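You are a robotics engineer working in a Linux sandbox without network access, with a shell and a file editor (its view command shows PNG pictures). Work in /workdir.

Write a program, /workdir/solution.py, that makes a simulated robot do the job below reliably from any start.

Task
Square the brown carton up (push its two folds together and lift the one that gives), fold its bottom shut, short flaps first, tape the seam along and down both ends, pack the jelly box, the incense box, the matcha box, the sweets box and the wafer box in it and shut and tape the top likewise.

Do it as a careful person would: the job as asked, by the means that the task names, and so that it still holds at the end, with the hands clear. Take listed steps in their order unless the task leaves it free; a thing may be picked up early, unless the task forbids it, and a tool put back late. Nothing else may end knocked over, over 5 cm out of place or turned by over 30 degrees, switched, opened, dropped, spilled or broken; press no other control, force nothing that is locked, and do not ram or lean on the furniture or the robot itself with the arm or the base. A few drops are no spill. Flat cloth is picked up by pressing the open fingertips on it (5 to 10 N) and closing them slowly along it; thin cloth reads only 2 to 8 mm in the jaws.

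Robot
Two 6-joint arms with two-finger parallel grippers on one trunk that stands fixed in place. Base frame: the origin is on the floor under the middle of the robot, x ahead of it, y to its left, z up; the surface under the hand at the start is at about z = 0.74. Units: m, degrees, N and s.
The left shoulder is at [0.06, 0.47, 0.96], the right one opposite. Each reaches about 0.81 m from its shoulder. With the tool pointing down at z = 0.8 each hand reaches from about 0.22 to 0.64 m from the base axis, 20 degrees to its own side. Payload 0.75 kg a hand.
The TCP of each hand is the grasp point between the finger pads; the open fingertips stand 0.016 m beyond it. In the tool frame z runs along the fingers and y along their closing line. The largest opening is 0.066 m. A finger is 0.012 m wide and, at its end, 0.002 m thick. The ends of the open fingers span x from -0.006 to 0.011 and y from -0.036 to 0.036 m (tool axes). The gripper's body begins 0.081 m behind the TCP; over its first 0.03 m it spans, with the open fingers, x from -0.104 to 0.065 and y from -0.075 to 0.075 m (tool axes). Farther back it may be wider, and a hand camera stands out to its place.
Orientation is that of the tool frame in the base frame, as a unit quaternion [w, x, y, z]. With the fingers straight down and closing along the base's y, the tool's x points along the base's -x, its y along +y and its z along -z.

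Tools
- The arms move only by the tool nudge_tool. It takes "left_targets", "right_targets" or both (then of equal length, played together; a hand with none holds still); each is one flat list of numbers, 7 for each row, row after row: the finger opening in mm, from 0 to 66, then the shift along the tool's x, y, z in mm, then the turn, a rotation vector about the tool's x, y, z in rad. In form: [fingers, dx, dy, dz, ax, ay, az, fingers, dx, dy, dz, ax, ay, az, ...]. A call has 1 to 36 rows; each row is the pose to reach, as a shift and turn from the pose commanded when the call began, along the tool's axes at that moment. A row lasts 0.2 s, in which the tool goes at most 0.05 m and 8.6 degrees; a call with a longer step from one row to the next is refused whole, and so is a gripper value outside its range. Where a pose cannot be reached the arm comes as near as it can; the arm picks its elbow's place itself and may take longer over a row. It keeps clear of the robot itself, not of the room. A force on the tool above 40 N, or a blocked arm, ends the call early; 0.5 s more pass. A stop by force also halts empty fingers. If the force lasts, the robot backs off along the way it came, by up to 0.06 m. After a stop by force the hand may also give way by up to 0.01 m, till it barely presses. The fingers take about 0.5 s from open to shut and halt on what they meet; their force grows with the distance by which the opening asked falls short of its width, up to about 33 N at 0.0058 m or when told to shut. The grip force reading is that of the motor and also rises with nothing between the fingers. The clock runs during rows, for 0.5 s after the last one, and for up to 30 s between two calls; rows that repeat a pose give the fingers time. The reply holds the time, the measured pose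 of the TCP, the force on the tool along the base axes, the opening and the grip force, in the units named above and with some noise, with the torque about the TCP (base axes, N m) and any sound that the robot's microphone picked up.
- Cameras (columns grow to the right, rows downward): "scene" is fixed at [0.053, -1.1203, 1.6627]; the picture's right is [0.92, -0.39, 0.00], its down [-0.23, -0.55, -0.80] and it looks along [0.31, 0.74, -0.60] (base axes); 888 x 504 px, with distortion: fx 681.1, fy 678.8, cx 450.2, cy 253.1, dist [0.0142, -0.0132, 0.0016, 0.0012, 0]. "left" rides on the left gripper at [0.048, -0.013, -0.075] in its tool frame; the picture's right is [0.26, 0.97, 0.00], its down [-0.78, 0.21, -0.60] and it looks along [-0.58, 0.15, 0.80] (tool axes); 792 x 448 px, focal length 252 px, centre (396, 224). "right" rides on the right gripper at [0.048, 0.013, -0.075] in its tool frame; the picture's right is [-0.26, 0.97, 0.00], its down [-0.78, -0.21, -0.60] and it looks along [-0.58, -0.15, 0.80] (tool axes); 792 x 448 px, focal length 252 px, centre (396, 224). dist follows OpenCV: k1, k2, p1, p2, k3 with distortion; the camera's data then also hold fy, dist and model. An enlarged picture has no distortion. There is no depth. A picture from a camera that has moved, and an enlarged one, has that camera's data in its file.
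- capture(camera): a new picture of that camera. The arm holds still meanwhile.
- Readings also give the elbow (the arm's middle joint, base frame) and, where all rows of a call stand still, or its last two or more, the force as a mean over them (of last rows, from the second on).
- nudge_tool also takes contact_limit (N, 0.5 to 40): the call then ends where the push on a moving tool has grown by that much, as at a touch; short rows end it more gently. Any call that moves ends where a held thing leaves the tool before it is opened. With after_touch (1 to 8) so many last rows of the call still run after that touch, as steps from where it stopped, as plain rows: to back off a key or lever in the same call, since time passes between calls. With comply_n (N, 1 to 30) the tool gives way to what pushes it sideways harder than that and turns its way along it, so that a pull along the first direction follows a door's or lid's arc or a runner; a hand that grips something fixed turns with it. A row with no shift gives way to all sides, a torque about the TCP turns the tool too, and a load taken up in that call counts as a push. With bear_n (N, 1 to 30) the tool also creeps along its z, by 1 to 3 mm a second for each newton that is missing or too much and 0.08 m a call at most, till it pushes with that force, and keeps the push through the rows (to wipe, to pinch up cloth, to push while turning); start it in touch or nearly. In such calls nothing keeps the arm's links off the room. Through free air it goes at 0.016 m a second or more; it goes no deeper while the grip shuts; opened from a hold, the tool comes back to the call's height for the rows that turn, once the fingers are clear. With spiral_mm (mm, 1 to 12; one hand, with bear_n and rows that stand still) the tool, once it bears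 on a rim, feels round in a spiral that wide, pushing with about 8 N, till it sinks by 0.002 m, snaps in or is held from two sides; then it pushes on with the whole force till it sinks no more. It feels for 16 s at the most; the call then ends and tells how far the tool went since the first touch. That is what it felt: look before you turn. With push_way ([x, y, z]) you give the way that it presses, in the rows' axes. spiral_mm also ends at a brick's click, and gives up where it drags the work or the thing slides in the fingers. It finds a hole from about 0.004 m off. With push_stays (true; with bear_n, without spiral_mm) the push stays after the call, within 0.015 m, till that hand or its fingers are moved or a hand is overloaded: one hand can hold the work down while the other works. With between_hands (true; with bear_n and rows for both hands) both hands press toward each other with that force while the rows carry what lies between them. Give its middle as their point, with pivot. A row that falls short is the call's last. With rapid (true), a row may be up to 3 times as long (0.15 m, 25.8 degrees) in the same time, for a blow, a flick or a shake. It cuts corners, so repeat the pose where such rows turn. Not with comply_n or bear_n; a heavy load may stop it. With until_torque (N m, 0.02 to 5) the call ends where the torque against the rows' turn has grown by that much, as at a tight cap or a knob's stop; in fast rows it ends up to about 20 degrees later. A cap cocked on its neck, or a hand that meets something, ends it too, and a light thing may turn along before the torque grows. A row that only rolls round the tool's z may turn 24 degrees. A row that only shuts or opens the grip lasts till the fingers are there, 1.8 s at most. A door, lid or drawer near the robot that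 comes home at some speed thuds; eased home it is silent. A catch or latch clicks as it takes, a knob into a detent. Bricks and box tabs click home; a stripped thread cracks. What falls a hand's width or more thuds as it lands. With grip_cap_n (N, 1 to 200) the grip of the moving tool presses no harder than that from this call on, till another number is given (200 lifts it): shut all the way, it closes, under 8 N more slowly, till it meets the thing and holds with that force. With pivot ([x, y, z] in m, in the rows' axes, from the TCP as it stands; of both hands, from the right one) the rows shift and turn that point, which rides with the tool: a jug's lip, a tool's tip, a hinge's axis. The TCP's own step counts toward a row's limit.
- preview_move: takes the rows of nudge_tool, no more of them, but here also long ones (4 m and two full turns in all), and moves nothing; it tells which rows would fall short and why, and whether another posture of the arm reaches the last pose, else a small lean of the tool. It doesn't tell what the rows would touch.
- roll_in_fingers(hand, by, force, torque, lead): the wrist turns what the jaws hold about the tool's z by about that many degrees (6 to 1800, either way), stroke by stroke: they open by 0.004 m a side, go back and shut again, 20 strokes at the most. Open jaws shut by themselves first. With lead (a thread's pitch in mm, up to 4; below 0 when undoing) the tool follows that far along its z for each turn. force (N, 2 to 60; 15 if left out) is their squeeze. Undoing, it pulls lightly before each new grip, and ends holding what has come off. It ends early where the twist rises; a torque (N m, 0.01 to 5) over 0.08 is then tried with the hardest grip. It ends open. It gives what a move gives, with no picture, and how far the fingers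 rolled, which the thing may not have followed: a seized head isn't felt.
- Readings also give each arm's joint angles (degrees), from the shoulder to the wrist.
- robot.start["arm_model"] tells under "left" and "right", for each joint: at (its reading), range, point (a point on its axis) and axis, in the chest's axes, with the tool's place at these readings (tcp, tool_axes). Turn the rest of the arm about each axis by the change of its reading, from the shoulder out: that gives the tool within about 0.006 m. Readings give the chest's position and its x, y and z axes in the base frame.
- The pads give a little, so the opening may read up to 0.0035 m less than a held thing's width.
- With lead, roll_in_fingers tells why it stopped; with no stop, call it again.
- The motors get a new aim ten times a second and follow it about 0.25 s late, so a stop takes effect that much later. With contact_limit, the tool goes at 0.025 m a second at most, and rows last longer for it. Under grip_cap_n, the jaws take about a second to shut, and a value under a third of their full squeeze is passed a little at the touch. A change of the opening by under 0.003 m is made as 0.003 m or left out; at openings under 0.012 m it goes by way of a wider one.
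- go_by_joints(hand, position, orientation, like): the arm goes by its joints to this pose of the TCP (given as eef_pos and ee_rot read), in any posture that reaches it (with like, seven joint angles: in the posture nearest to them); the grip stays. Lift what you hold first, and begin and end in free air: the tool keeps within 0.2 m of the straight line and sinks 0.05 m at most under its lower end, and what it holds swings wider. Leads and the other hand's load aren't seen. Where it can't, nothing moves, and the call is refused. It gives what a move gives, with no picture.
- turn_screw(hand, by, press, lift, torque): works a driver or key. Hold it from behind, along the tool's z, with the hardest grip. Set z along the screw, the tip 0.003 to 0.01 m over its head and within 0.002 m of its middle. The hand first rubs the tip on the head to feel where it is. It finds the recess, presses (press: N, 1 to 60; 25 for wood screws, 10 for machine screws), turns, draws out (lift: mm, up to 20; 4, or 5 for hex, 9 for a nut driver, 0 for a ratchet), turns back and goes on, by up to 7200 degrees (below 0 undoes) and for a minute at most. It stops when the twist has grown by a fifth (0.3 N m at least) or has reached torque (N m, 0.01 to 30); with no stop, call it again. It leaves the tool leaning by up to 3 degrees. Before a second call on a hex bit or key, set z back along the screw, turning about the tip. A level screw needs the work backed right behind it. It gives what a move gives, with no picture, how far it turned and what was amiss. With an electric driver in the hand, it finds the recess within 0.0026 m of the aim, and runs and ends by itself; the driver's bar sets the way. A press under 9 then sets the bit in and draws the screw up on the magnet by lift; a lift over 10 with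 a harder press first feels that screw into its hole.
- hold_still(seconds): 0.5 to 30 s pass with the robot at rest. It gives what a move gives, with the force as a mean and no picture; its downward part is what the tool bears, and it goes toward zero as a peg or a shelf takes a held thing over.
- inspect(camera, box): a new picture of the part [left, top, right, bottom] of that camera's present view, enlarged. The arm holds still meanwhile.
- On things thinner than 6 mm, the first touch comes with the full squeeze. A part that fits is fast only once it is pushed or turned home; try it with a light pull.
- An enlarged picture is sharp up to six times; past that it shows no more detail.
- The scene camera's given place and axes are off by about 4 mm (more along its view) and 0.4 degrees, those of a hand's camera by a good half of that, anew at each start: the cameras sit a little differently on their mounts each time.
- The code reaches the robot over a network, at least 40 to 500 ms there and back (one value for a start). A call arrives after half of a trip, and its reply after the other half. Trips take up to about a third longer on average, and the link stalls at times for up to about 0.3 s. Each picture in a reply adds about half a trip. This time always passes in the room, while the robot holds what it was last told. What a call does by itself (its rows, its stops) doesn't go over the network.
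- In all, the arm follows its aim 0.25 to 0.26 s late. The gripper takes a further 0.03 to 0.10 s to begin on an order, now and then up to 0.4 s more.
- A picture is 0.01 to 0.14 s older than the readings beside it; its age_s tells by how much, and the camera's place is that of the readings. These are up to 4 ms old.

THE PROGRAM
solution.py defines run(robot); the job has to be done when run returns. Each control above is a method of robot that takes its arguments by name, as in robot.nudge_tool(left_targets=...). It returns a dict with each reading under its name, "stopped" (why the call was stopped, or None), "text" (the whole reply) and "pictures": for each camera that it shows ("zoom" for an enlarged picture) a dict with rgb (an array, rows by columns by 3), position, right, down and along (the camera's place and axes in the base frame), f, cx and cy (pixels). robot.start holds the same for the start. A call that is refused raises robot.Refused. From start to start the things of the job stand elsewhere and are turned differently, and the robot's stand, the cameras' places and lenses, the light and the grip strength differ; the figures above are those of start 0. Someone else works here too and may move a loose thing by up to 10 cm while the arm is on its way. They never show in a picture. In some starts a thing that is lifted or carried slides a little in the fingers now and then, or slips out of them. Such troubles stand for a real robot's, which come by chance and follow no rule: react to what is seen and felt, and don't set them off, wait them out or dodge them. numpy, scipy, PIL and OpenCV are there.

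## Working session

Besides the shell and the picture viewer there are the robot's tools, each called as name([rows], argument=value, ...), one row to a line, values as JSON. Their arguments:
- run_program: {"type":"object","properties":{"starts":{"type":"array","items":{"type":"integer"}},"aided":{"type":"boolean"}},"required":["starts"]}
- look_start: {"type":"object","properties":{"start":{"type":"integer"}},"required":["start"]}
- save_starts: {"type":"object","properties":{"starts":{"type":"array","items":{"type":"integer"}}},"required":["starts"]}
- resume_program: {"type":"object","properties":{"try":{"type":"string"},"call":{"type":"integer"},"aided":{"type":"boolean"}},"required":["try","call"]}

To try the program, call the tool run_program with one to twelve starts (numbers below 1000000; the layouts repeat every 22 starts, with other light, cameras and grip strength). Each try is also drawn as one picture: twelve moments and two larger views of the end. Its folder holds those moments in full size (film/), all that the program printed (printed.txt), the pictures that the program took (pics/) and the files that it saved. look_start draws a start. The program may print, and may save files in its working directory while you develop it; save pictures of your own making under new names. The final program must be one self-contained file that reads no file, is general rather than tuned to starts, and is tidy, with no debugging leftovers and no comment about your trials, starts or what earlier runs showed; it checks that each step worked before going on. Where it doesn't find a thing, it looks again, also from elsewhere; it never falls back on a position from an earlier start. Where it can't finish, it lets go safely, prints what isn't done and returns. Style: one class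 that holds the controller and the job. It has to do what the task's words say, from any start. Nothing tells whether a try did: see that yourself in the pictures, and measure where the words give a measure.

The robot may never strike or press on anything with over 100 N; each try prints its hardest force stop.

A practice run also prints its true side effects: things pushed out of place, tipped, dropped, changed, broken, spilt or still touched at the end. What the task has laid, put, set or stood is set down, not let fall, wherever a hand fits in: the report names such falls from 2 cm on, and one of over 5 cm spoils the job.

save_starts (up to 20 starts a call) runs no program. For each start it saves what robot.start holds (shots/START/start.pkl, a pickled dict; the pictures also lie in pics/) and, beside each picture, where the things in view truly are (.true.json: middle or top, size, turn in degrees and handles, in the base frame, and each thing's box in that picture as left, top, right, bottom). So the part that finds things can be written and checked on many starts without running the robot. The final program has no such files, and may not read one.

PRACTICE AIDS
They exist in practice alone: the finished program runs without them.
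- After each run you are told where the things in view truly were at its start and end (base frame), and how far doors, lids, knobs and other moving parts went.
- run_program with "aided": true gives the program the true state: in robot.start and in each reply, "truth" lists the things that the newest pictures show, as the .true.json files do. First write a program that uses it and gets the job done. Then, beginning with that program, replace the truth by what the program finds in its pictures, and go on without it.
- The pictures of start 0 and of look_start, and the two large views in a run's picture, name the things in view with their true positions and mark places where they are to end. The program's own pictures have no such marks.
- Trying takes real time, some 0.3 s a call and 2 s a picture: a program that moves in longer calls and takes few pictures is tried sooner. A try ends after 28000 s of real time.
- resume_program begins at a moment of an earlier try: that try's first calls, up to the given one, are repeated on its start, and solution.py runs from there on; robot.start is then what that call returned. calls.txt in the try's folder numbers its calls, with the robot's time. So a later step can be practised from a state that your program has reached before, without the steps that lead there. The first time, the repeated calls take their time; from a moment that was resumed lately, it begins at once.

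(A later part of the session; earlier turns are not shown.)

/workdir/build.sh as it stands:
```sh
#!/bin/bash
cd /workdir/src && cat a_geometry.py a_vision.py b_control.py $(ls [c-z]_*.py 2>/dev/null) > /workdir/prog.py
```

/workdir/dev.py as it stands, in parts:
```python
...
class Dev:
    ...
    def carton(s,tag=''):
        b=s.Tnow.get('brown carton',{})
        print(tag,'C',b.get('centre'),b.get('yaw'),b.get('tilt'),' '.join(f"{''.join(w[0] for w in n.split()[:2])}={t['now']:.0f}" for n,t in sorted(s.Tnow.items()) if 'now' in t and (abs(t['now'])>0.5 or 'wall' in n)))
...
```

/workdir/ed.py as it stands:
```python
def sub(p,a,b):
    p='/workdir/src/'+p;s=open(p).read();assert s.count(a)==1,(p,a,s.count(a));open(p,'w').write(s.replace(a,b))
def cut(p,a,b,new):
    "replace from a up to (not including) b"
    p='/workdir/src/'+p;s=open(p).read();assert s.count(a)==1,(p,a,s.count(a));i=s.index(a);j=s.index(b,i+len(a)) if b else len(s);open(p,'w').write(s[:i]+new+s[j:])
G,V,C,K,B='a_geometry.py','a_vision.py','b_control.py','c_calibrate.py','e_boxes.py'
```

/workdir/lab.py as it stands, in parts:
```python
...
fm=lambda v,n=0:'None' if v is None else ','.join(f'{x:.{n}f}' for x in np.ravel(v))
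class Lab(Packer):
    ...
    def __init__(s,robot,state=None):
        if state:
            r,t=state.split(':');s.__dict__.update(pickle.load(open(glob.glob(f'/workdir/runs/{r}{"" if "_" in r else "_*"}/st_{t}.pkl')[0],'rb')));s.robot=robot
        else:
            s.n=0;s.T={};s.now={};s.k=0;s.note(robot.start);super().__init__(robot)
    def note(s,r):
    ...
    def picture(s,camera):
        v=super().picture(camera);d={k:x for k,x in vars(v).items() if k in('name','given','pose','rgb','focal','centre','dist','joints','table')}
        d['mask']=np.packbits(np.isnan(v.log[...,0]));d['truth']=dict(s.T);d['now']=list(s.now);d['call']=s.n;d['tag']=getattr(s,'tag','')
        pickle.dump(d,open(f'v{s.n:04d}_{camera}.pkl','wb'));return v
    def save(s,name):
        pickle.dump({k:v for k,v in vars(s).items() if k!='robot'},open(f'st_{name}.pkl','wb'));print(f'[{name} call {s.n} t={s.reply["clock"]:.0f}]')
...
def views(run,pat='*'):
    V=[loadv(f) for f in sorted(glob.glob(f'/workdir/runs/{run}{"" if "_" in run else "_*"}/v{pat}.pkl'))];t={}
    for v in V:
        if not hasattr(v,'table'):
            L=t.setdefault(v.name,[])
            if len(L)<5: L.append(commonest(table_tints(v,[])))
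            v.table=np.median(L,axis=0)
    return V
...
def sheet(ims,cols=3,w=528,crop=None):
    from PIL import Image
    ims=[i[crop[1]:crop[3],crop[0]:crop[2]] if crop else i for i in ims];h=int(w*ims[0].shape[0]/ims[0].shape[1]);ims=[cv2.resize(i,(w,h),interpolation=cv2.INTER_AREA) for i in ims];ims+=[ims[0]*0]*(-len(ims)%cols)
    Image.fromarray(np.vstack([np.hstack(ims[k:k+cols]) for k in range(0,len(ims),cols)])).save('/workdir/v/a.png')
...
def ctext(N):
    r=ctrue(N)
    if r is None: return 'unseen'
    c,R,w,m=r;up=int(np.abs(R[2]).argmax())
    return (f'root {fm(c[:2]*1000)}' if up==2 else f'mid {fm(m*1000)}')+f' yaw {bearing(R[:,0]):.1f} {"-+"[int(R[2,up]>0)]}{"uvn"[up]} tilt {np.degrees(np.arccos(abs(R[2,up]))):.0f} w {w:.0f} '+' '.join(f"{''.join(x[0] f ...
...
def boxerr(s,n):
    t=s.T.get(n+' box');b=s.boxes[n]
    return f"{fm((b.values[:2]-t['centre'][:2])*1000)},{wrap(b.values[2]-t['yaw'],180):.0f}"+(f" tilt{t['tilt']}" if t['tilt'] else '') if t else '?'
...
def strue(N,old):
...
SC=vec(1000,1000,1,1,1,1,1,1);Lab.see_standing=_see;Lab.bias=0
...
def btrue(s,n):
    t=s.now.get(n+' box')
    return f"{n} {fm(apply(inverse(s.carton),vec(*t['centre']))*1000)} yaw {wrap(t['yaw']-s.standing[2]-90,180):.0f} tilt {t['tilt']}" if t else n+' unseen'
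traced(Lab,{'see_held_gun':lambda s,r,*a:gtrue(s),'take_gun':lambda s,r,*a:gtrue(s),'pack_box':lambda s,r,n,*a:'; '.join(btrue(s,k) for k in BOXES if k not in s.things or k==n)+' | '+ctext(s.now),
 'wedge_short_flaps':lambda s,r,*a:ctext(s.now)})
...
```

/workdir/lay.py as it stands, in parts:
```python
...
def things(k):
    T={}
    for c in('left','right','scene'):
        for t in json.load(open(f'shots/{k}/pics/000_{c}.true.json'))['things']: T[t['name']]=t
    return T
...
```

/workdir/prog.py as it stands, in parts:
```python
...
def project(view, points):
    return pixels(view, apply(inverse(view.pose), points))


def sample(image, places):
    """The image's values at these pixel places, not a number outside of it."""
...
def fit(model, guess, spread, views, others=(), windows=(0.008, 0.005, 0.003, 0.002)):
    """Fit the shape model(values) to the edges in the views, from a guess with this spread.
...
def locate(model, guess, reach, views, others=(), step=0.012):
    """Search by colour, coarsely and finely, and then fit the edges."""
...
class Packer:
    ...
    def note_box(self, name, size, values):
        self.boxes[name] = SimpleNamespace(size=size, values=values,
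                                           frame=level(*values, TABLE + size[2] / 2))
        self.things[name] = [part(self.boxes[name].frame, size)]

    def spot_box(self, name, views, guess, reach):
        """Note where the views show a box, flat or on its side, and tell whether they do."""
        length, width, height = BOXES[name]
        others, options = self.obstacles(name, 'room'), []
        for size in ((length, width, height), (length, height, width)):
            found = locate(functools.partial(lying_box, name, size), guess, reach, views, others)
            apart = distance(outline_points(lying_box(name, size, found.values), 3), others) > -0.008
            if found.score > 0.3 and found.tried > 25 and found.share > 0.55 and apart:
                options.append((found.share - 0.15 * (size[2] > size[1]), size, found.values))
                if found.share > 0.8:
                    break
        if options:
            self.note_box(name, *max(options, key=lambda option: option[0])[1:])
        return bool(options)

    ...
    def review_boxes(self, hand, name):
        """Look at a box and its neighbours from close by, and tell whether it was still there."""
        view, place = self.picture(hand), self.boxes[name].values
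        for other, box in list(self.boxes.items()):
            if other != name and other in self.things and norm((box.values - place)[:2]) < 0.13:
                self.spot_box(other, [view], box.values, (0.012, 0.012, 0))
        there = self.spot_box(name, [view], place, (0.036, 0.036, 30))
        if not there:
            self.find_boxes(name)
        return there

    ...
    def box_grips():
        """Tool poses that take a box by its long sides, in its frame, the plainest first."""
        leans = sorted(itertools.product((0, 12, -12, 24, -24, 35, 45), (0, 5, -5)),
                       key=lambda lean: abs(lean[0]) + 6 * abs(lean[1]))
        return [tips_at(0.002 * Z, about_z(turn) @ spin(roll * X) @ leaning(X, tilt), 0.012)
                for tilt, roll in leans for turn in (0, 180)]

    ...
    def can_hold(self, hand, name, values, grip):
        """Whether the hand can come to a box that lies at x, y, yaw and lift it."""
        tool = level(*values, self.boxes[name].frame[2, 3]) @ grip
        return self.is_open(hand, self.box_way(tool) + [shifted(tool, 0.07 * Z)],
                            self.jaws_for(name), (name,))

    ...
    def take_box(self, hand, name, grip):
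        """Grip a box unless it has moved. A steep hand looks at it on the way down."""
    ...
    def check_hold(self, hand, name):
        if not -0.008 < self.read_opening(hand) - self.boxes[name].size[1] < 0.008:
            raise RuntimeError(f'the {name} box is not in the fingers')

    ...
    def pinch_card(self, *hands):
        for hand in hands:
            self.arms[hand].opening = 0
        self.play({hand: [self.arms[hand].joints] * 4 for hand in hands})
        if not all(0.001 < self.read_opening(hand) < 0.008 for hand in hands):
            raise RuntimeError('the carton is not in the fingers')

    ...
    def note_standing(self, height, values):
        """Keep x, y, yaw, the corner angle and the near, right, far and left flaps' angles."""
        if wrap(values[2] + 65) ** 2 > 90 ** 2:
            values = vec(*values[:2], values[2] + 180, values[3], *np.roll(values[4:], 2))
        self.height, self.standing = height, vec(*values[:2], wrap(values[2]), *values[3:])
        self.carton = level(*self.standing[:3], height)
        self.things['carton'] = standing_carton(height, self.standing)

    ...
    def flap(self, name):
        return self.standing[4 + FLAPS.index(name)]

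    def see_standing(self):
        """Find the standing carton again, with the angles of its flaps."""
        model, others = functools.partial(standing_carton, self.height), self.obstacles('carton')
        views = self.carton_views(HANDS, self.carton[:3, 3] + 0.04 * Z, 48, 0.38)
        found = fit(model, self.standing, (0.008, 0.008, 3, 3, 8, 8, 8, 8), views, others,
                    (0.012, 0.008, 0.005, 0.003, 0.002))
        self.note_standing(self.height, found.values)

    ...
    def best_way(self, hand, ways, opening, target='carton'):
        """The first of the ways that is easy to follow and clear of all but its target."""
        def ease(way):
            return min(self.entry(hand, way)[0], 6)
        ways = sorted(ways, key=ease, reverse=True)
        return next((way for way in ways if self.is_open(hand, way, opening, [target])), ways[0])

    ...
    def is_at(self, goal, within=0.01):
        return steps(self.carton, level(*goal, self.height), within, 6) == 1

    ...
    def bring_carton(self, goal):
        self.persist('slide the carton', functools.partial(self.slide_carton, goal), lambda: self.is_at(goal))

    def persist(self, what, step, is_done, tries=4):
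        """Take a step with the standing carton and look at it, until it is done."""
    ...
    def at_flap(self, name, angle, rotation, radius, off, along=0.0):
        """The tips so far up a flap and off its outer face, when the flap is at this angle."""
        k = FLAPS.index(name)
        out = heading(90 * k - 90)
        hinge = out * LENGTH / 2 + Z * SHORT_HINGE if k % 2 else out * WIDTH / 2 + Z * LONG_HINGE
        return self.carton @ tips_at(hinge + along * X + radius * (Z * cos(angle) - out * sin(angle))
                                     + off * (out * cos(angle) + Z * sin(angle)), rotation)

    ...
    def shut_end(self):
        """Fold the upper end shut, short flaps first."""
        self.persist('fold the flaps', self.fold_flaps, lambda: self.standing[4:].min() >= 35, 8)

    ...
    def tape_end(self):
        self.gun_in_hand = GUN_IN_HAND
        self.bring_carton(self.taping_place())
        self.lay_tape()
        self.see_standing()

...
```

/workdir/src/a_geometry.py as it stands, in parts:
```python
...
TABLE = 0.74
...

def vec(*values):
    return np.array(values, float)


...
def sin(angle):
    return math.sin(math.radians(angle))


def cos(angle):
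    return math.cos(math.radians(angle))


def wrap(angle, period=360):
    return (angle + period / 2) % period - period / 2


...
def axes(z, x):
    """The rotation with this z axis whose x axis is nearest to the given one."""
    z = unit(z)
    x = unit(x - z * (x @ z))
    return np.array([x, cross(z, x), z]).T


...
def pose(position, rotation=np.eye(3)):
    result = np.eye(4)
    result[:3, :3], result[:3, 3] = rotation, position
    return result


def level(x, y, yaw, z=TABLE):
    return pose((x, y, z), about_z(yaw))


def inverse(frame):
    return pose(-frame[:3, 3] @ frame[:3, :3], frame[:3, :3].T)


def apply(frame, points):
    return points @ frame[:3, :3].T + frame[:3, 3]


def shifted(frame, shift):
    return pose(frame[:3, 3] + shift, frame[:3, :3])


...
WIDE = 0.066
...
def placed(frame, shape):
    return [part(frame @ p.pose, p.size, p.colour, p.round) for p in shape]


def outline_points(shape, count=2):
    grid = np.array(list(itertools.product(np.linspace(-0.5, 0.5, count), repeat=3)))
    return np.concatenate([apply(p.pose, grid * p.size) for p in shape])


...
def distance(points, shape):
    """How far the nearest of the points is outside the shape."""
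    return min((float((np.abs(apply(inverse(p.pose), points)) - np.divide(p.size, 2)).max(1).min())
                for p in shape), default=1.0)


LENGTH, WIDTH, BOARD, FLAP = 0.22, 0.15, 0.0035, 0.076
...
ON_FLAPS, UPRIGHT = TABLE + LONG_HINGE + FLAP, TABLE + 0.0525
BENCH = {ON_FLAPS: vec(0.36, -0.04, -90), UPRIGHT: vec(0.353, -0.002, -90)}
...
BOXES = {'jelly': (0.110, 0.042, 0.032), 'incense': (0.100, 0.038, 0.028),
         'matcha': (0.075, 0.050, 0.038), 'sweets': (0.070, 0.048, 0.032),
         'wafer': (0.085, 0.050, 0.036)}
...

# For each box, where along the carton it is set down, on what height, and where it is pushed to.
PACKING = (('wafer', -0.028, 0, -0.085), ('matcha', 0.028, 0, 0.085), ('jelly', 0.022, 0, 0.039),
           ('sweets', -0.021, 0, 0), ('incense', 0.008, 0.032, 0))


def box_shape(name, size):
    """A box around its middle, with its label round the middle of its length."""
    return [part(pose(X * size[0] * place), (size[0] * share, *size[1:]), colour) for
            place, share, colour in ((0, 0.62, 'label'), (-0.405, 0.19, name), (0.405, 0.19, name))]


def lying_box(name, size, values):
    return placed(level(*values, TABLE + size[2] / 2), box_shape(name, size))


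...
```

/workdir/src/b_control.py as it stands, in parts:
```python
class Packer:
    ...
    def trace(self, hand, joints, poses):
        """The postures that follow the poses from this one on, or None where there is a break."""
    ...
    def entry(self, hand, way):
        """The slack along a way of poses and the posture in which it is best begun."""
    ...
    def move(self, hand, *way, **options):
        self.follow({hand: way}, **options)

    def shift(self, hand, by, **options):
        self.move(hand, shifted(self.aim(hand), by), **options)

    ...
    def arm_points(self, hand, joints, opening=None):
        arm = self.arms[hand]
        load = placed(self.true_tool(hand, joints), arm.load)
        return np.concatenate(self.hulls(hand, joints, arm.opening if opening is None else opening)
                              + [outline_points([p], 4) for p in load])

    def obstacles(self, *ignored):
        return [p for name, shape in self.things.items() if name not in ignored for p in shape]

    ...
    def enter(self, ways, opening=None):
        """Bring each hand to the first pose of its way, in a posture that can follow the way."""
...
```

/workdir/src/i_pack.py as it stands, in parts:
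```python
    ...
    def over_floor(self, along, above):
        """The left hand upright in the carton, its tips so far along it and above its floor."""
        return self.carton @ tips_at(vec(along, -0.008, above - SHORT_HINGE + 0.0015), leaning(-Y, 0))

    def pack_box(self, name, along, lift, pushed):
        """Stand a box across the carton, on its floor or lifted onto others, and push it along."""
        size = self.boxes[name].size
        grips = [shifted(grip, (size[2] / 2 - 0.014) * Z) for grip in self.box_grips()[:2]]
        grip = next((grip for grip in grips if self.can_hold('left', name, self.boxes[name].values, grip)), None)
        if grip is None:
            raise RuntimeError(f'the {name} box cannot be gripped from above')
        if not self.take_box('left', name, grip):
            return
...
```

resume_program(try="072_start0", call=285, aided=true)

```text
start 0: the program ran to its end; ended at 1313 s after 221 calls; force stops 0; side effects: jelly box was let fall 2 cm into its place; matcha box was let fall 4 cm into its place; picture: runs/075_start0/film.png
truly, at the start (base frame, m): brown carton middle [0.373, -0.259, 0.742], turned -17.0 degrees; jelly box middle [0.39, 0.201, 0.756], turned -97.0 degrees; brown carton inside top [0.36, -0.301, 0.818], turned -17.0 degrees; incense box middle [0.49, 0.07, 0.754], turned -10.0 degrees; matcha box middle [0.4, -0.028, 0.759], turned 94.0 degrees; sweets box middle [0.314, 0.076, 0.756], turned -152.0 degrees; wafer box middle [0.543, 0.2, 0.758], turned -148.0 degrees; brown carton front bottom flap middle [0.347, -0.344, 0.742], turned to 0.0 degrees (shut 90.0, open 0.0); brown carton left bottom flap middle [0.315, -0.33, 0.748], turned to 0.0 degrees (shut 90.0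, open 0.0); brown carton back bottom flap middle [0.491, -0.386, 0.751], turned to 0.0 degrees (shut 90.0, open 0.0); brown carton left wall middle [0.339, -0.249, 0.748], turned to 2.0 degrees (shut 90.0, open 0.0); brown carton back wall middle [0.516, -0.301, 0.751], turned to 178.0 degrees (shut 90.0, open 0.0); brown carton right bottom flap middle [0.526, -0.393, 0.744], turned to -0.0 degrees (shut 90.0, open 0.0); red tape gun middle [0.445, -0.561, 0.769], turned 0.0 degrees; brown carton left top flap middle [0.363, -0.167, 0.748], turned to 0.0 degrees (shut 90.0, open 0.0); brown carton front top flap middle [0.398, -0.173, 0.742], turned to 0.0 degrees (shut 90.0, open 0.0)
truly, at the end (base frame, m): brown carton middle [0.278, -0.003, 0.792], turned 88.0 degrees; jelly box middle [0.351, -0.042, 0.765], turned -180.0 degrees; incense box middle [0.352, -0.044, 0.804], turned -178.0 degrees; matcha box middle [0.35, -0.088, 0.768], turned -180.0 degrees; sweets box middle [0.349, -0.005, 0.799], turned -179.0 degrees; wafer box middle [0.341, 0.026, 0.766], turned 2.0 degrees; brown carton right top flap middle [0.356, 0.109, 0.879], turned to -0.0 degrees (shut 90.0, open 0.0); brown carton back top flap middle [0.449, -0.004, 0.88], turned to -30.6 degrees (shut 90.0, open 0.0); brown carton front top flap middle [0.255, -0.003, 0.874], turned to -33.4 degrees (shut 90.0, open 0.0); brown carton left top flap middle [0.349, -0.092, 0.872], turned to 36.1 degrees (shut 90.0, open 0.0); brown carton back wall middle [0.431, -0.003, 0.796], turned to 92.4 degrees (shut 90.0, open 0.0); brown carton right wall middle [0.359, 0.109, 0.794], turned to 87.6 degrees (shut 90.0, open 0.0); brown carton left wall middle [0.351, -0.115, 0.794], turned to 87.6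 degrees (shut 90.0, open 0.0); brown carton right bottom flap middle [0.36, 0.07, 0.747], turned to 89.6 degrees (shut 90.0, open 0.0); brown carton back bottom flap middle [0.395, -0.002, 0.744], turned to 88.5 degrees (shut 90.0, open 0.0); brown carton front bottom flap middle [0.317, -0.005, 0.742], turned to 89.0 degrees (shut 90.0, open 0.0)
truly, parts that move: brown carton front bottom flap turns from 90 (shut) to 0 (open) degrees: 0 at the start, 0 to 89.1 on the way, 89 at the end; brown carton left bottom flap turns from 90 (shut) to 0 (open) degrees: 0 at the start, 0 to 89.7 on the way, 89.6 at the end; brown carton back bottom flap turns from 90 (shut) to 0 (open) degrees: 0 at the start, 0 to 88.5 on the way, 88.5 at the end; brown carton left wall turns from 90 (shut) to 0 (open) degrees: 2 at the start, 2 to 90.8 on the way, 87.6 at the end; brown carton back wall turns from 90 (shut) to 0 (open) degrees: 178 at the start, 89.2 to 178 on the way, 92.4 at the end; brown carton right bottom flap turns from 90 (shut) to 0 (open) degrees: -0 at the start, -0 to 89.7 on the way, 89.6 at the end; brown carton left top flap turns from 90 (shut) to 0 (open) degrees: 0 at the start, -2.5 to 71.7 on the way, 36.1 at the end; brown carton front top flap turns from 90 (shut) to 0 (open) degrees: 0 at the start, -62.2 to 2.1 on the way, -33.4 at the end
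#301 true 386,-141,-39,87,52,89,51,89 err -2,2,0,1,1,0,-0,-1
#313 take_gun H -18,1,-32 th 37.6 a 0.2 o 21.7
#317 see_held_gun H -16,-1,-31 th 37.8 a 0.5 o 21.7
   !328 heard: rip, snap
#340 true 380,-131,-39,87,88,90,88,90 err -3,1,0,-1,-5,15,0,-10
[taped call 340 t=951]
#353 true 373,-151,-90,87,88,90,88,90 err -0,2,0,0,-2,15,-2,-33
#373 true 381,-150,-93,92,1,0,-1,0 err 1,2,0,0,-4,1,-0,-5
[over call 373 t=1037]
#387 true 353,-3,-90,92,1,0,-1,0 err 0,1,0,-0,-4,1,-0,0
#398 true 357,-4,-93,92,-34,0,-31,0 err -1,2,-0,1,-3,-6,6,0
#427 pack_box wafer -92,-4,-25 yaw -0 tilt 2 | mid 360,36,795 yaw 86.4 +v tilt 2 w 88 bb=88 bt=-31 fb=88 ft=-34 lb=90 rb=90
#453 pack_box matcha 69,-2,-24 yaw -0 tilt 2; wafer -35,-9,-27 yaw -3 tilt 6 | mid 360,11,795 yaw 85.0 +v tilt 2 w 88 bb=88 bt=-31 fb=89 ft=-33 lt=24 rb=90
#474 pack_box jelly 38,-4,-27 yaw 3 tilt 2; matcha 84,-3,-24 yaw 3 tilt 2; wafer -28,-16,-26 yaw 4 tilt 7 | mid 355,-3,794 yaw 88.0 +v tilt 2 w 88 bb=88 bt=-31 ft=-33 lt=39 rb=90
#490 pack_box jelly 38,-4,-27 yaw 3 tilt 2; matcha 84,-3,-24 yaw 3 tilt 2; sweets -10,-7,6 yaw -1 tilt 10; wafer -29,-17,-26 yaw 5 tilt 10 | mid 355,-3,794 yaw 88.0 +v tilt 2 w 88 bb=88 bt=-31 ft=-33 lt=39 rb=90
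#506 pack_box jelly 38,-4,-27 yaw 3 tilt 2; incense 40,-3,12 yaw 5 tilt 41; matcha 84,-3,-24 yaw 3 tilt 2; sweets 1,-8,7 yaw 4 tilt 41; wafer -30,-17,-26 yaw 5 tilt 7 | mid 355,-3,794 yaw 87.9 +v tilt 2 w 88 bb=88 bt=-31 ft=-33 lt=36 rb=90
[packed call 506 t=1312]
```

View /workdir/runs/075_start0/film.png

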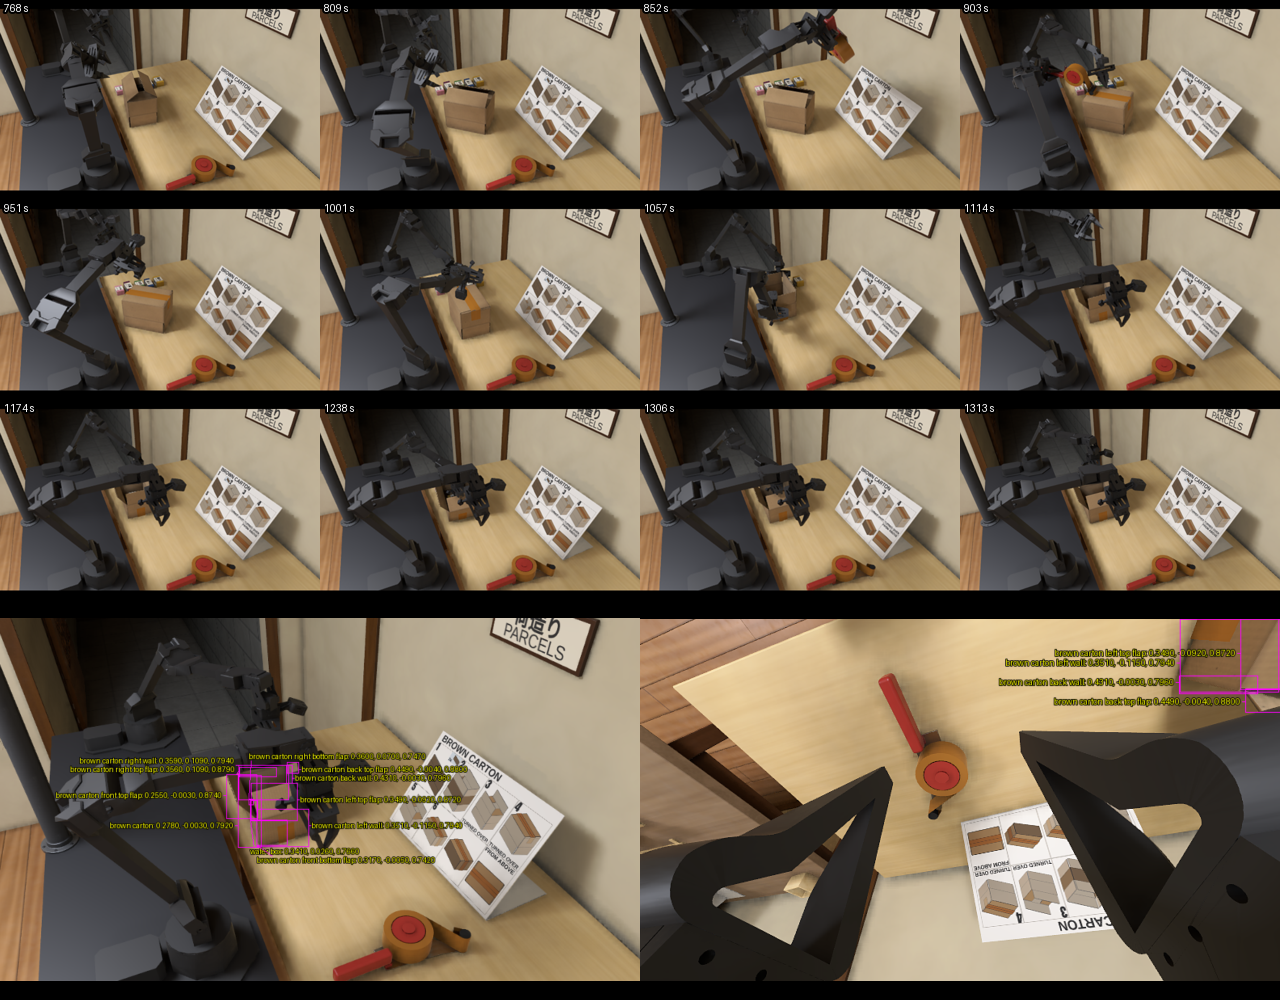

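```bash
cd /workdir
ls runs/075*/v*.pkl | xargs -n1 basename | tr '\n' ' '; python -c "
from lab import *
V=[v for v in views('075') if v.call>398]
print([v.call for v in V])
sheet([v.rgb for v in V if v.name=='left'][:9],3,528)"
```

```text
v0297_left.pkl v0301_right.pkl v0307_right.pkl v0309_right.pkl v0317_left.pkl v0337_left.pkl v0340_right.pkl v0351_left.pkl v0353_right.pkl v0369_left.pkl v0373_right.pkl v0383_left.pkl v0387_right.pkl v0396_left.pkl v0398_right.pkl v0403_left.pkl v0405_left.pkl v0410_left.pkl v0427_left.pkl v0429_left.pkl v0431_left.pkl v0436_left.pkl v0453_left.pkl v0455_left.pkl v0457_left.pkl v0462_left.pkl v0474_left.pkl v0476_left.pkl v0478_left.pkl v0483_left.pkl v0490_left.pkl v0492_left.pkl v0494_left.pkl v0499_left.pkl v0506_left.pkl [403, 405, 410, 427, 429, 431, 436, 453, 455, 457, 462, 474, 476, 478, 483, 490, 492, 494, 499, 506]
```

View /workdir/v/a.png

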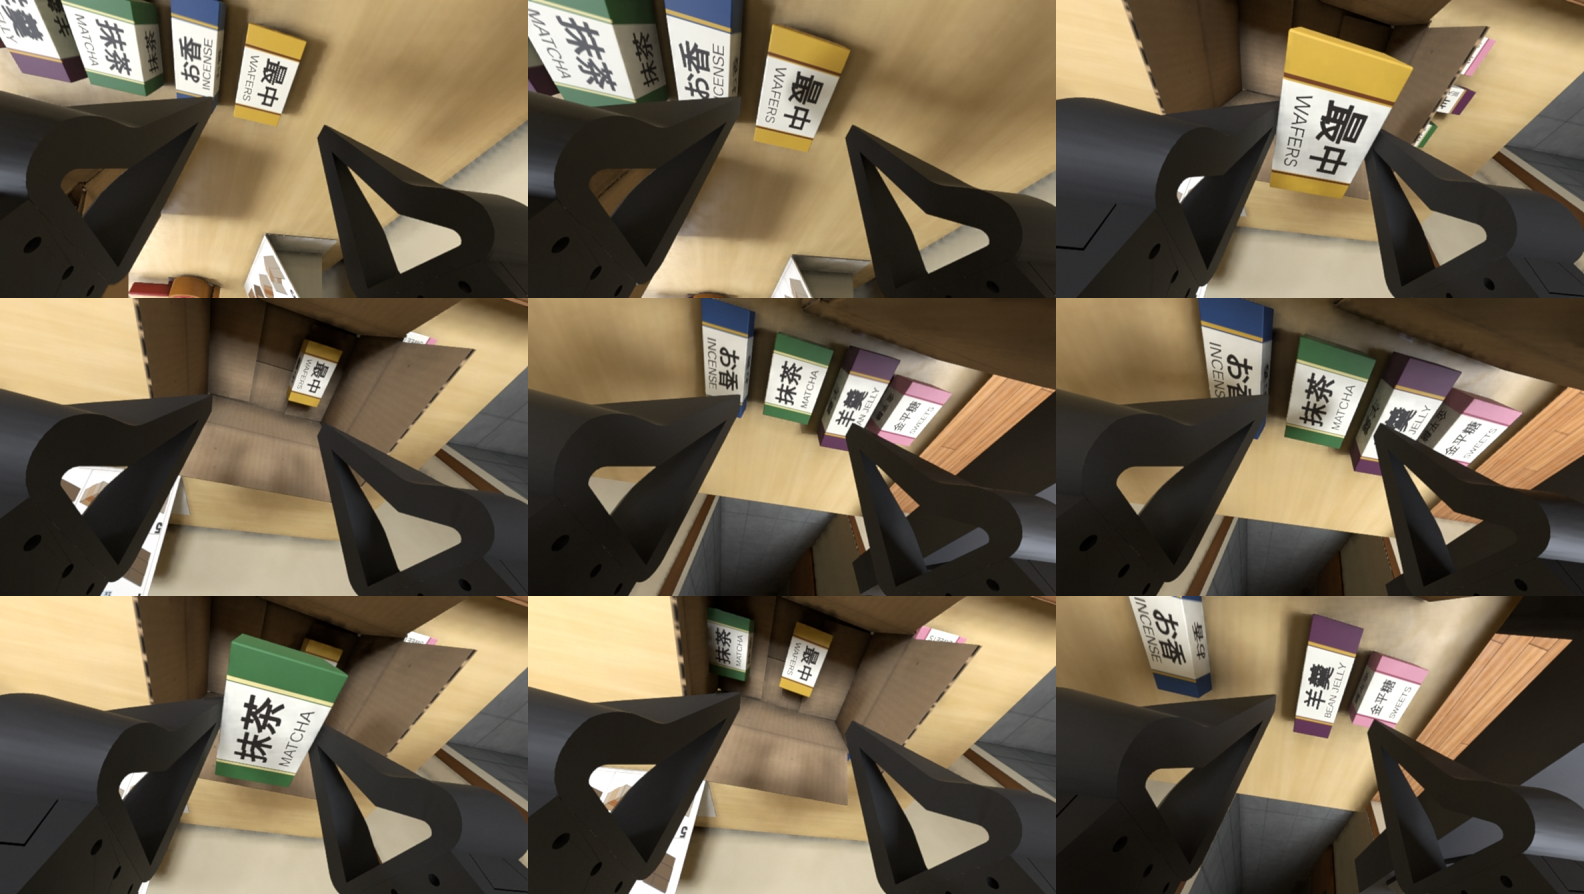

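```bash
cd /workdir && cat > /tmp/e.py <<'EOF'
import sys;sys.path.insert(0,'/workdir')
from ed import *
cut(G,"\n\n# For each box, where along the carton","\n\ndef box_shape",'''
# For each box, how far along the carton it ends up, and how high above the floor.
PACKING = {'wafer': (-0.085, 0), 'matcha': (0.085, 0), 'jelly': (0.027, 0), 'incense': (-0.027, 0),
           'sweets': (0, 0.031)}
FLOOR = TABLE + 0.0085
''')
sub(G,"def lying_box(name, size, values):\n    return placed(level(*values, TABLE + size[2] / 2)","def lying_box(name, size, values, base=TABLE):\n    return placed(level(*values, base + size[2] / 2)")
sub(B,'''values):
        self.boxes[name] = SimpleNamespace(size=size, values=values,
                                           frame=level(*values, TABLE + size[2] / 2))''','''values, base=TABLE):
        self.boxes[name] = SimpleNamespace(size=size, values=values, base=base,
                                           frame=level(*values, base + size[2] / 2))''')
sub(B,"def spot_box(self, name, views, guess, reach):","def spot_box(self, name, views, guess, reach, base=TABLE):")
sub(B,'''            found = locate(functools.partial(lying_box, name, size), guess, reach, views, others)
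            apart = distance(outline_points(lying_box(name, size, found.values), 3), others) > -0.008''','''            model = functools.partial(lying_box, name, size, base=base)
            found = locate(model, guess, reach, views, others)
            apart = distance(outline_points(model(found.values), 3), others) > -0.008''')
sub(B,"key=lambda option: option[0])[1:])\n        return bool(options)","key=lambda option: option[0])[1:], base)\n        return bool(options)")
sub(B,"self.spot_box(other, [view], box.values, (0.012, 0.012, 0))","self.spot_box(other, [view], box.values, (0.012, 0.012, 0), box.base)")
cut('i_pack.py',"    def pack_box(self","",'''    def in_carton(self, name):
        """How far along and across the carton a box lies, and how far it is from lying across."""
        box = self.boxes[name]
        return (*apply(inverse(self.carton), box.frame[:3, 3])[:2],
                wrap(box.values[2] - self.standing[2] - 90, 180))

    def is_packed(self, name):
        along, goal = self.in_carton(name)[0], PACKING[name][0]
        return self.boxes[name].base > TABLE and abs(along - goal) < (0.006 if abs(goal) > 0.05 else 0.012)

    def see_packed(self):
        """Look into the carton from above, and find it and the boxes in it again."""
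        self.enter({'left': [self.over_floor(-0.02, 0.212), self.over_floor(0, 0.02)]}, WIDE)
        views = [self.picture('left')]
        found = fit(functools.partial(standing_carton, UPRIGHT), self.standing,
                    (0.004, 0.004, 2, 1, 3, 3, 3, 3), views, self.obstacles('carton'))
        self.note_standing(UPRIGHT, found.values)
        for name, box in list(self.boxes.items()):
            if box.base > TABLE and not self.spot_box(name, views, box.values, (0.036, 0.06, 30), box.base):
                print('not seen', name)

    def pack_box(self, name):
        """Lay a box across the carton, as near to its place as the hand gets."""
        size, (along, lift) = self.boxes[name].size, PACKING[name]
        grips = [shifted(grip, (size[2] / 2 - 0.014) * Z) for grip in self.box_grips()[:2]]
        grip = next((grip for grip in grips if self.can_hold('left', name, self.boxes[name].values, grip)), None)
        if grip is None:
            raise RuntimeError(f'the {name} box cannot be gripped from above')
        if not self.take_box('left', name, grip):
            return
        self.shift('left', 0.06 * Z, speed=0.1)
        along, rest = np.clip(along, -0.028, 0.028), lift + size[2] - 0.014
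        way = [self.over_floor(-0.02, 0.212), self.over_floor(min(along, 0.005), 0.11),
               self.over_floor(along, rest + 0.045), self.over_floor(along, rest + 0.004)]
        self.enter({'left': way})
        self.check_hold('left', name)
        self.picture('left')
        self.move('left', *way[1:3], speed=0.08)
        self.move('left', way[3], speed=0.04, hold=1)
        self.arms['left'].load = []
        self.note_box(name, size, vec(*way[3][:2, 3], self.standing[2] + 90), FLOOR + lift)
        self.grip('left', min(size[1] + 0.007, WIDE), grip_cap_n=200)
        self.move('left', way[2], speed=0.06)
        self.move('left', *way[1::-1])

    def steadying_way(self):
        """The right hand's way to the corner of a long flap, by which it holds the carton still."""
        ways = []
        for name, steep, side in itertools.product(('far', 'near'), (45, 60, 30), (1, -1)):
            out, angle = Y if name == 'far' else -Y, self.flap(name)
            up = Z * cos(angle) - out * sin(angle)
            rotation = axes(-X * cos(steep) - up * sin(steep), side * up)
            pinch = self.at_flap(name, angle, rotation, 0.05, BOARD / 2, 0.08)
            ways.append([pinch @ pose(-0.07 * Z), pinch])
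        return self.best_way('right', ways, 0.04)

    def push_box(self, name):
        """Push a packed box along the floor to its place, at the last by opening the fingers."""
        (along, across, _), goal, size = self.in_carton(name), PACKING[name][0], self.boxes[name].size
        side, rest = np.sign(goal - along), PACKING[name][1] + 0.022
        behind = np.clip(along - side * (size[1] / 2 + 0.018), -0.026, 0.026)
        face = goal - side * (size[1] / 2 + 0.006)
        reach = np.clip(face, -0.023, 0.023)
        steadying = self.steadying_way()
        self.enter({'right': steadying}, 0.04)
        self.move('right', steadying[1], speed=0.06)
        self.pinch_card('right')
        self.arms['left'].opening = 0
        self.move('left', self.over_floor(min(behind, 0.005), 0.11), self.over_floor(behind, rest + 0.045))
        self.move('left', self.over_floor(behind, rest), speed=0.06)
        self.move('left', self.over_floor(reach, rest), speed=0.04)
        for opening in np.linspace(0, min(2 * abs(face - reach), WIDE), 5)[1:]:
            self.grip('left', opening)
        self.move('left', self.over_floor(reach - side * 0.004, rest + 0.045), speed=0.06)
        self.move('left', self.over_floor(0, 0.11), self.over_floor(-0.02, 0.212))
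        self.grip('right', 0.03)
        self.move('right', steadying[0])
        self.note_box(name, size, self.boxes[name].values + (goal - along) * self.carton[:3, 0],
                      self.boxes[name].base)

    def pack(self):
        self.bring_carton(BENCH[UPRIGHT])
        self.persist('splay the long flaps', self.splay_long_flaps,
                     lambda: max(self.flap('near'), self.flap('far')) < -20)
        for _ in range(12):
            name = next((name for name in PACKING if not self.is_packed(name)), None)
            if name is None:
                return
            if self.boxes[name].base > TABLE:
                self.push_box(name)
            else:
                self.pack_box(name)
            self.see_packed()
''')
EOF
python /tmp/e.py && ./build.sh && python - <<'EOF'
import re
s=open('/workdir/lab.py').read()
s=s.replace("'pack_box':lambda s,r,n,*a:'; '.join(btrue(s,k) for k in BOXES if k not in s.things or k==n)+' | '+ctext(s.now),",
"'see_packed':lambda s,r:'; '.join(btrue(s,k)+' e'+boxerr(s,k) for k in BOXES if s.boxes[k].base>TABLE)+' | '+ctext(s.now)+' est '+fm(s.standing*SC),")
s=s.replace("s.robot=robot\n","s.robot=robot\n            for b in s.boxes.values(): b.base=getattr(b,'base',TABLE)\n")
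open('/workdir/lab.py','w').write(s)
EOF
cat > t.py <<'EOF'
from lab import *
s=Lab(None,'075:over');s.note_standing(UPRIGHT,vec(.357,-.004,-93,90,-33,0,-31,0))
w=s.steadying_way();print(w[1],s.entry('right',w));q=s.trace('right',s.entry('right',w)[1],w)[-1]
P=s.arm_points('right',q,0.04);print([round(distance(P,[p])*1000) for p in s.things['carton']])
for a,h in ((.028,.02),(.028,.08),(0,.11),(-.02,.212)):
    T=s.over_floor(a,h);ql=s.entry('left',[T])[1];print(a,h,fm(ql),cKDTree(P).query(s.arm_points('left',ql,.06))[0].min())
V=[v for v in views('075') if v.call in(427,453,474)]
for v in V:
    t=strue(v.truth,s.standing);t=np.where(np.isnan(t),s.standing,t);s.note_standing(UPRIGHT,t)
    f=fit(functools.partial(standing_carton,UPRIGHT),t+(.003,-.003,1,0,0,0,0,0),(0.004, 0.004, 2, 1, 3, 3, 3, 3),[v],[]);print(v.call,fm((f.values-t)*SC,1),f.tried,f.share)
    for n in('wafer','matcha','jelly'):
        c=v.truth[n+' box']
        if n+' box' in v.now and abs(c['centre'][1])<.12:
            for k in BOXES: s.things.pop(k,None)
            f=locate(functools.partial(lying_box,n,BOXES[n],base=FLOOR),vec(.355,0,0),(.036,.1,30),[v],s.obstacles());print('  ',n,fm((f.values[:2]-c['centre'][:2])*1000,1),wrap(f.values[2]-c['yaw'],180).round(),f.score,f.tried,f.share)
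EOF
python t.py
```

```text
[[ 0.4007  0.856  -0.3267  0.4595]
 [ 0.6871 -0.0449  0.7252 -0.0994]
 [ 0.6061 -0.515  -0.6061  0.8934]
 [ 0.      0.      0.      1.    ]] (np.float64(28.032126002273216), array([ 18.9466,  38.7902,  70.5538,  54.4463,  81.9824, 111.1158]))
[138, 43, 39, 182, 158, 6, 18, 182, 128, 124, 128, 124]
0.028 0.02 60,59,47,2,73,59 0.02335833228778967
0.028 0.08 60,55,43,2,80,59 0.03374628989335319
0 0.11 58,46,54,2,78,57 0.06974224787917462
-0.02 0.212 57,40,46,2,92,56 0.11139485638706786
427 1.1,0.3,1.1,-1.0,-2.3,-0.1,-8.5,-2.7 305 0.5737704918032787
   wafer -1.7,1.8 0.0 0.5811635308181123 71 0.8732394366197183
453 2.6,0.4,2.0,0.3,-0.5,0.0,-1.6,-1.6 255 0.5411764705882353
   wafer -1.8,-0.0 -0.0 0.4825210446290459 40 1.0
   matcha -1.7,1.3 1.0 0.5442891417042575 34 0.9117647058823529
474 3.6,3.3,0.6,0.7,-16.1,-0.2,-0.6,-0.5 257 0.5369649805447471
   wafer -2.1,-0.7 0.0 0.4370531384549286 40 1.0
   matcha -1.0,1.5 -0.0 0.4025674841647965 64 0.5625
   jelly -0.7,1.5 0.0 0.18518884615352785 38 0.9736842105263158
```

```bash
cd /workdir && cat > t.py <<'EOF'
from lab import *
V=[v for v in views('075') if v.call in(403,429,455,476,492,427,453,474,490,410,436,462)]
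for v in V:
    o=[]
    for n in BOXES:
        c=v.truth[n+' box']
        if n+' box' in v.now and c['tilt']<8:
            F=level(*c['centre'][:2],c['yaw'],c['centre'][2]);L,W,H=BOXES[n]
            def t(xs):
                P=apply(F,np.array([(x*L,y*W,H/2) for x in xs for y in np.linspace(-.4,.4,5)]));a=sample(v.tint,project(v,P))-v.table;a=a[np.isfinite(a[:,0])]
                return fm(np.median(a,0),2) if len(a)>4 else '-'
            o.append(f"{n[0]}{'IN' if abs(c['centre'][1])<.12 else ''} {t((-.43,.43))} L {t((-.27,.27))}")
    print(v.call,fm(v.table,2),' | '.join(o))
EOF
python t.py
```

```text
403 -0.15,0.46 j 0.50,-0.44 L 0.15,-0.46 | i 0.25,-1.03 L 0.11,-0.41 | m - L 0.11,-0.43 | s - L - | w -0.41,0.58 L 0.09,-0.30
410 -0.15,0.46 j 0.30,-0.10 L 0.11,-0.21 | i - L - | m - L - | s 0.35,-0.14 L 0.11,-0.21 | wIN -0.44,0.62 L 0.12,-0.39
427 -0.15,0.46 i - L - | s 0.10,-0.04 L 0.09,-0.05 | wIN -0.42,0.64 L 0.11,-0.35
429 -0.15,0.46 j 0.58,-0.40 L 0.13,-0.42 | i 0.21,-1.13 L 0.12,-0.39 | m -0.65,-0.46 L 0.07,-0.36 | s 0.54,-0.28 L 0.20,-0.42 | wIN - L -
436 -0.15,0.46 i - L - | mIN -0.75,-0.46 L 0.11,-0.40 | s 0.10,-0.06 L 0.10,-0.06 | wIN -0.20,0.18 L -0.66,-0.43
453 -0.15,0.46 i - L - | mIN -0.63,-0.44 L 0.10,-0.35 | s 0.10,-0.06 L 0.10,-0.04 | wIN -0.44,0.72 L 0.12,-0.34
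455 -0.15,0.46 j 0.84,-0.33 L 0.12,-0.42 | i - L 0.07,-0.18 | s 0.56,-0.25 L 0.18,-0.43 | wIN - L -
462 -0.15,0.46 jIN 0.97,-0.30 L 0.12,-0.41 | i - L - | mIN -0.64,-0.43 L 0.10,-0.35 | s 0.10,-0.07 L 0.10,-0.06 | wIN 0.51,-0.38 L 0.53,-0.38
474 -0.15,0.46 jIN 0.84,0.20 L 0.12,-0.41 | i - L - | mIN -0.67,-0.32 L 0.10,-0.33 | s 0.35,-0.13 L 0.09,-0.03 | wIN -0.48,0.81 L 0.11,-0.32
476 -0.15,0.46 i 0.19,-0.93 L 0.09,-0.26 | s 0.61,-0.23 L 0.16,-0.40 | wIN - L -
490 -0.15,0.46 jIN 0.80,0.20 L 0.13,-0.41 | i - L - | mIN -0.66,-0.34 L 0.09,-0.32
492 -0.15,0.46 i 0.23,-1.17 L 0.12,-0.40
```

```bash
cd /workdir && cat > /tmp/e.py <<'EOF'
import sys;sys.path.insert(0,'/workdir')
from ed import *
sub(B,"            if found.score > 0.3 and found.tried > 25 and found.share > 0.55 and apart:","            coloured = found.score > (0.3 if base == TABLE else 0.1)\n            if coloured and found.tried > 25 and found.share > 0.55 and apart:")
sub('i_pack.py',"        self.note_standing(UPRIGHT, found.values)\n","        if found.share < 0.4 or not self.is_at(found.values[:3], 0.007):\n            self.see_standing()\n")
EOF
python /tmp/e.py && ./build.sh && cat > solution.py <<'EOF'
import sys;sys.path.insert(0,'/workdir')
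from lab import *
def run(robot):
    s=Lab(robot,'075:over');s.cheat=1
    try:
        s.pack();s.save('packed');s.see_standing();s.shut_end();s.save('shut2');s.tape_end();s.save('taped2')
    except (RuntimeError,TimeoutError) as e: print('FAILED',e)
EOF
```

```text
(no output)
```

resume_program(try="075_start0", call=373, aided=true)

```text
start 0: the program ran to its end; ended at 1541 s after 228 calls; force stops 0; side effects: none; picture: runs/076_start0/film.png
truly, at the start (base frame, m): brown carton middle [0.373, -0.259, 0.742], turned -17.0 degrees; jelly box middle [0.39, 0.201, 0.756], turned -97.0 degrees; brown carton inside top [0.36, -0.301, 0.818], turned -17.0 degrees; incense box middle [0.49, 0.07, 0.754], turned -10.0 degrees; matcha box middle [0.4, -0.028, 0.759], turned 94.0 degrees; sweets box middle [0.314, 0.076, 0.756], turned -152.0 degrees; wafer box middle [0.543, 0.2, 0.758], turned -148.0 degrees; brown carton front bottom flap middle [0.347, -0.344, 0.742], turned to 0.0 degrees (shut 90.0, open 0.0); brown carton left bottom flap middle [0.315, -0.33, 0.748], turned to 0.0 degrees (shut 90.0, open 0.0); brown carton back bottom flap middle [0.491, -0.386, 0.751], turned to 0.0 degrees (shut 90.0, open 0.0); brown carton left wall middle [0.339, -0.249, 0.748], turned to 2.0 degrees (shut 90.0, open 0.0); brown carton back wall middle [0.516, -0.301, 0.751], turned to 178.0 degrees (shut 90.0, open 0.0); brown carton right bottom flap middle [0.526, -0.393, 0.744], turned to -0.0 degrees (shut 90.0, open 0.0); red tape gun middle [0.445, -0.561, 0.769], turned 0.0 degrees; brown carton left top flap middle [0.363, -0.167, 0.748], turned to 0.0 degrees (shut 90.0, open 0.0); brown carton front top flap middle [0.398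, -0.173, 0.742], turned to 0.0 degrees (shut 90.0, open 0.0)
truly, at the end (base frame, m): brown carton middle [0.34, -0.204, 0.792], turned 140.0 degrees; matcha box middle [0.451, -0.199, 0.767], turned -127.0 degrees; sweets box middle [0.386, -0.144, 0.793], turned -130.0 degrees; red tape gun middle [0.386, -0.612, 0.769], turned 3.0 degrees; brown carton left wall middle [0.473, -0.216, 0.793], turned to 87.4 degrees (shut 90.0, open 0.0); brown carton left top flap middle [0.442, -0.193, 0.841], turned to 88.8 degrees (shut 90.0, open 0.0); brown carton front top flap middle [0.359, -0.182, 0.866], turned to 53.0 degrees (shut 90.0, open 0.0); brown carton front bottom flap middle [0.365, -0.175, 0.742], turned to 89.3 degrees (shut 90.0, open 0.0); leaflet middle [0.772, -0.35, 0.873], turned -87.0 degrees
truly, parts that move: brown carton front bottom flap turns from 90 (shut) to 0 (open) degrees: 0 at the start, 0 to 89.5 on the way, 89.3 at the end; brown carton left bottom flap turns from 90 (shut) to 0 (open) degrees: 0 at the start, 0 to 89.7 on the way, 89.7 at the end; brown carton back bottom flap turns from 90 (shut) to 0 (open) degrees: 0 at the start, 0 to 89.3 on the way, 89.3 at the end; brown carton left wall turns from 90 (shut) to 0 (open) degrees: 2 at the start, 2 to 90.8 on the way, 87.4 at the end; brown carton back wall turns from 90 (shut) to 0 (open) degrees: 178 at the start, 89.2 to 178 on the way, 92.6 at the end; brown carton right bottom flap turns from 90 (shut) to 0 (open) degrees: -0 at the start, -0 to 89.7 on the way, 89.7 at the end; brown carton left top flap turns from 90 (shut) to 0 (open) degrees: 0 at the start, 0 to 130.5 on the way, 88.8 at the end; brown carton front top flap turns from 90 (shut) to 0 (open) degrees: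 0 at the start, -59.7 to 90.5 on the way, 53 at the end
 356,-0,794 yaw 86.2 +v tilt 1 w 88 bt=-32 fb=89 ft=-32 rb=90 est 357,-4,-92,92,-32,0,-32,0
#450 see_packed matcha 28,-6,-25 yaw -1 tilt 8 e-1,4,1 tilt8; wafer -89,-4,-25 yaw 1 tilt 1 e-2,9,-0 tilt1 | mid 356,-0,794 yaw 86.2 +v tilt 1 w 88 bt=-32 fb=89 ft=-32 rb=90 est 357,-4,-92,92,-32,0,-32,0
#466 see_packed matcha 47,-5,-25 yaw 2 tilt 1 e-2,2,0 tilt1; wafer -89,-4,-25 yaw 1 tilt 1 e-2,1,0 tilt1 | mid 355,-0,794 yaw 86.5 +v tilt 1 w 88 bb=89 bt=-32 ft=-31 rb=90 est 357,-4,-92,92,-32,0,-32,0
not seen matcha
not seen wafer
#482 see_packed matcha 87,-2,-24 yaw 3 tilt 1 e-4,2,-1 tilt1; wafer -80,-11,-26 yaw 4 tilt 1 e5,10,-3 tilt1 | mid 353,-6,794 yaw 88.8 +v tilt 1 w 88 bb=89 bt=-32 ft=-31 rb=90 est 357,-4,-92,92,-32,0,-32,0
not seen matcha
#499 see_packed jelly 27,-8,-29 yaw 0 tilt 6 e-1,3,-1 tilt6; matcha 87,-2,-24 yaw 3 tilt 1 e-4,2,-1 tilt1; wafer -80,-11,-26 yaw 4 tilt 1 e-1,1,1 tilt1 | mid 353,-7,794 yaw 88.8 +v tilt 1 w 88 bb=89 bt=-32 ft=-31 rb=90 est 357,-4,-92,92,-32,0,-32,0
not seen matcha
#515 see_packed jelly 25,-8,-29 yaw 0 tilt 6 e-1,3,-1 tilt6; incense -25,-7,-31 yaw -1 tilt 7 e-1,-1,-0 tilt7; matcha 86,-3,-24 yaw 3 tilt 1 e-3,1,-1 tilt1; wafer -84,-11,-26 yaw 3 tilt 1 e-2,1,1 tilt1 | mid 353,-5,794 yaw 88.7 +v tilt 1 w 88 bb=89 bt=-33 ft=-31 rb=90 est 357,-4,-92,92,-32,0,-32,0
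not seen matcha
#531 see_packed jelly 25,-8,-29 yaw 0 tilt 6 e-1,2,-1 tilt6; incense -25,-7,-31 yaw -1 tilt 7 e-1,-0,-0 tilt7; matcha 86,-3,-24 yaw 3 tilt 1 e-3,1,-1 tilt1; sweets 1,-5,1 yaw 0 tilt 6 e-2,3,1 tilt6; wafer -84,-11,-26 yaw 3 tilt 1 e-2,1,1 tilt1 | mid 353,-5,794 yaw 88.7 +v tilt 1 w 88 bb=89 bt=-33 ft=-31 rb=90 est 357,-4,-92,92,-32,0,-32,0
[packed call 531 t=1364]
#535 true 353,-5,-91,92,-31,0,-33,0 err -1,1,1,-1,-0,-3,4,-3
#547 true 358,-6,-94,92,-31,77,-32,77 err -1,1,0,1,-2,1,3,1
#560 wedge_short_flaps mid 358,-6,794 yaw 85.6 +v tilt 0 w 88 bb=89 bt=-32 fb=89 ft=-31 lt=95 rb=90 rt=92
#572 true 359,-8,-96,93,53,89,52,89 err -3,1,-0,-1,0,1,0,-1
[shut2 call 572 t=1473]
#587 true 387,-144,-40,93,53,89,52,89 err -2,0,0,-1,-1,1,-1,2
   !601 stopped in row 12 (right hand): the held thing left the tool; the commanded pose is now the measured one
     q -31,-6,146,94,22,63 F-1,0,-2
#601 take_gun RAISED a move was cut short: stopped in row 12 (right hand): the held thing left the tool; the commanded pose is now the measured one
FAILED a move was cut short: stopped in row 12 (right hand): the held thing left the tool; the commanded pose is now the measured one
```

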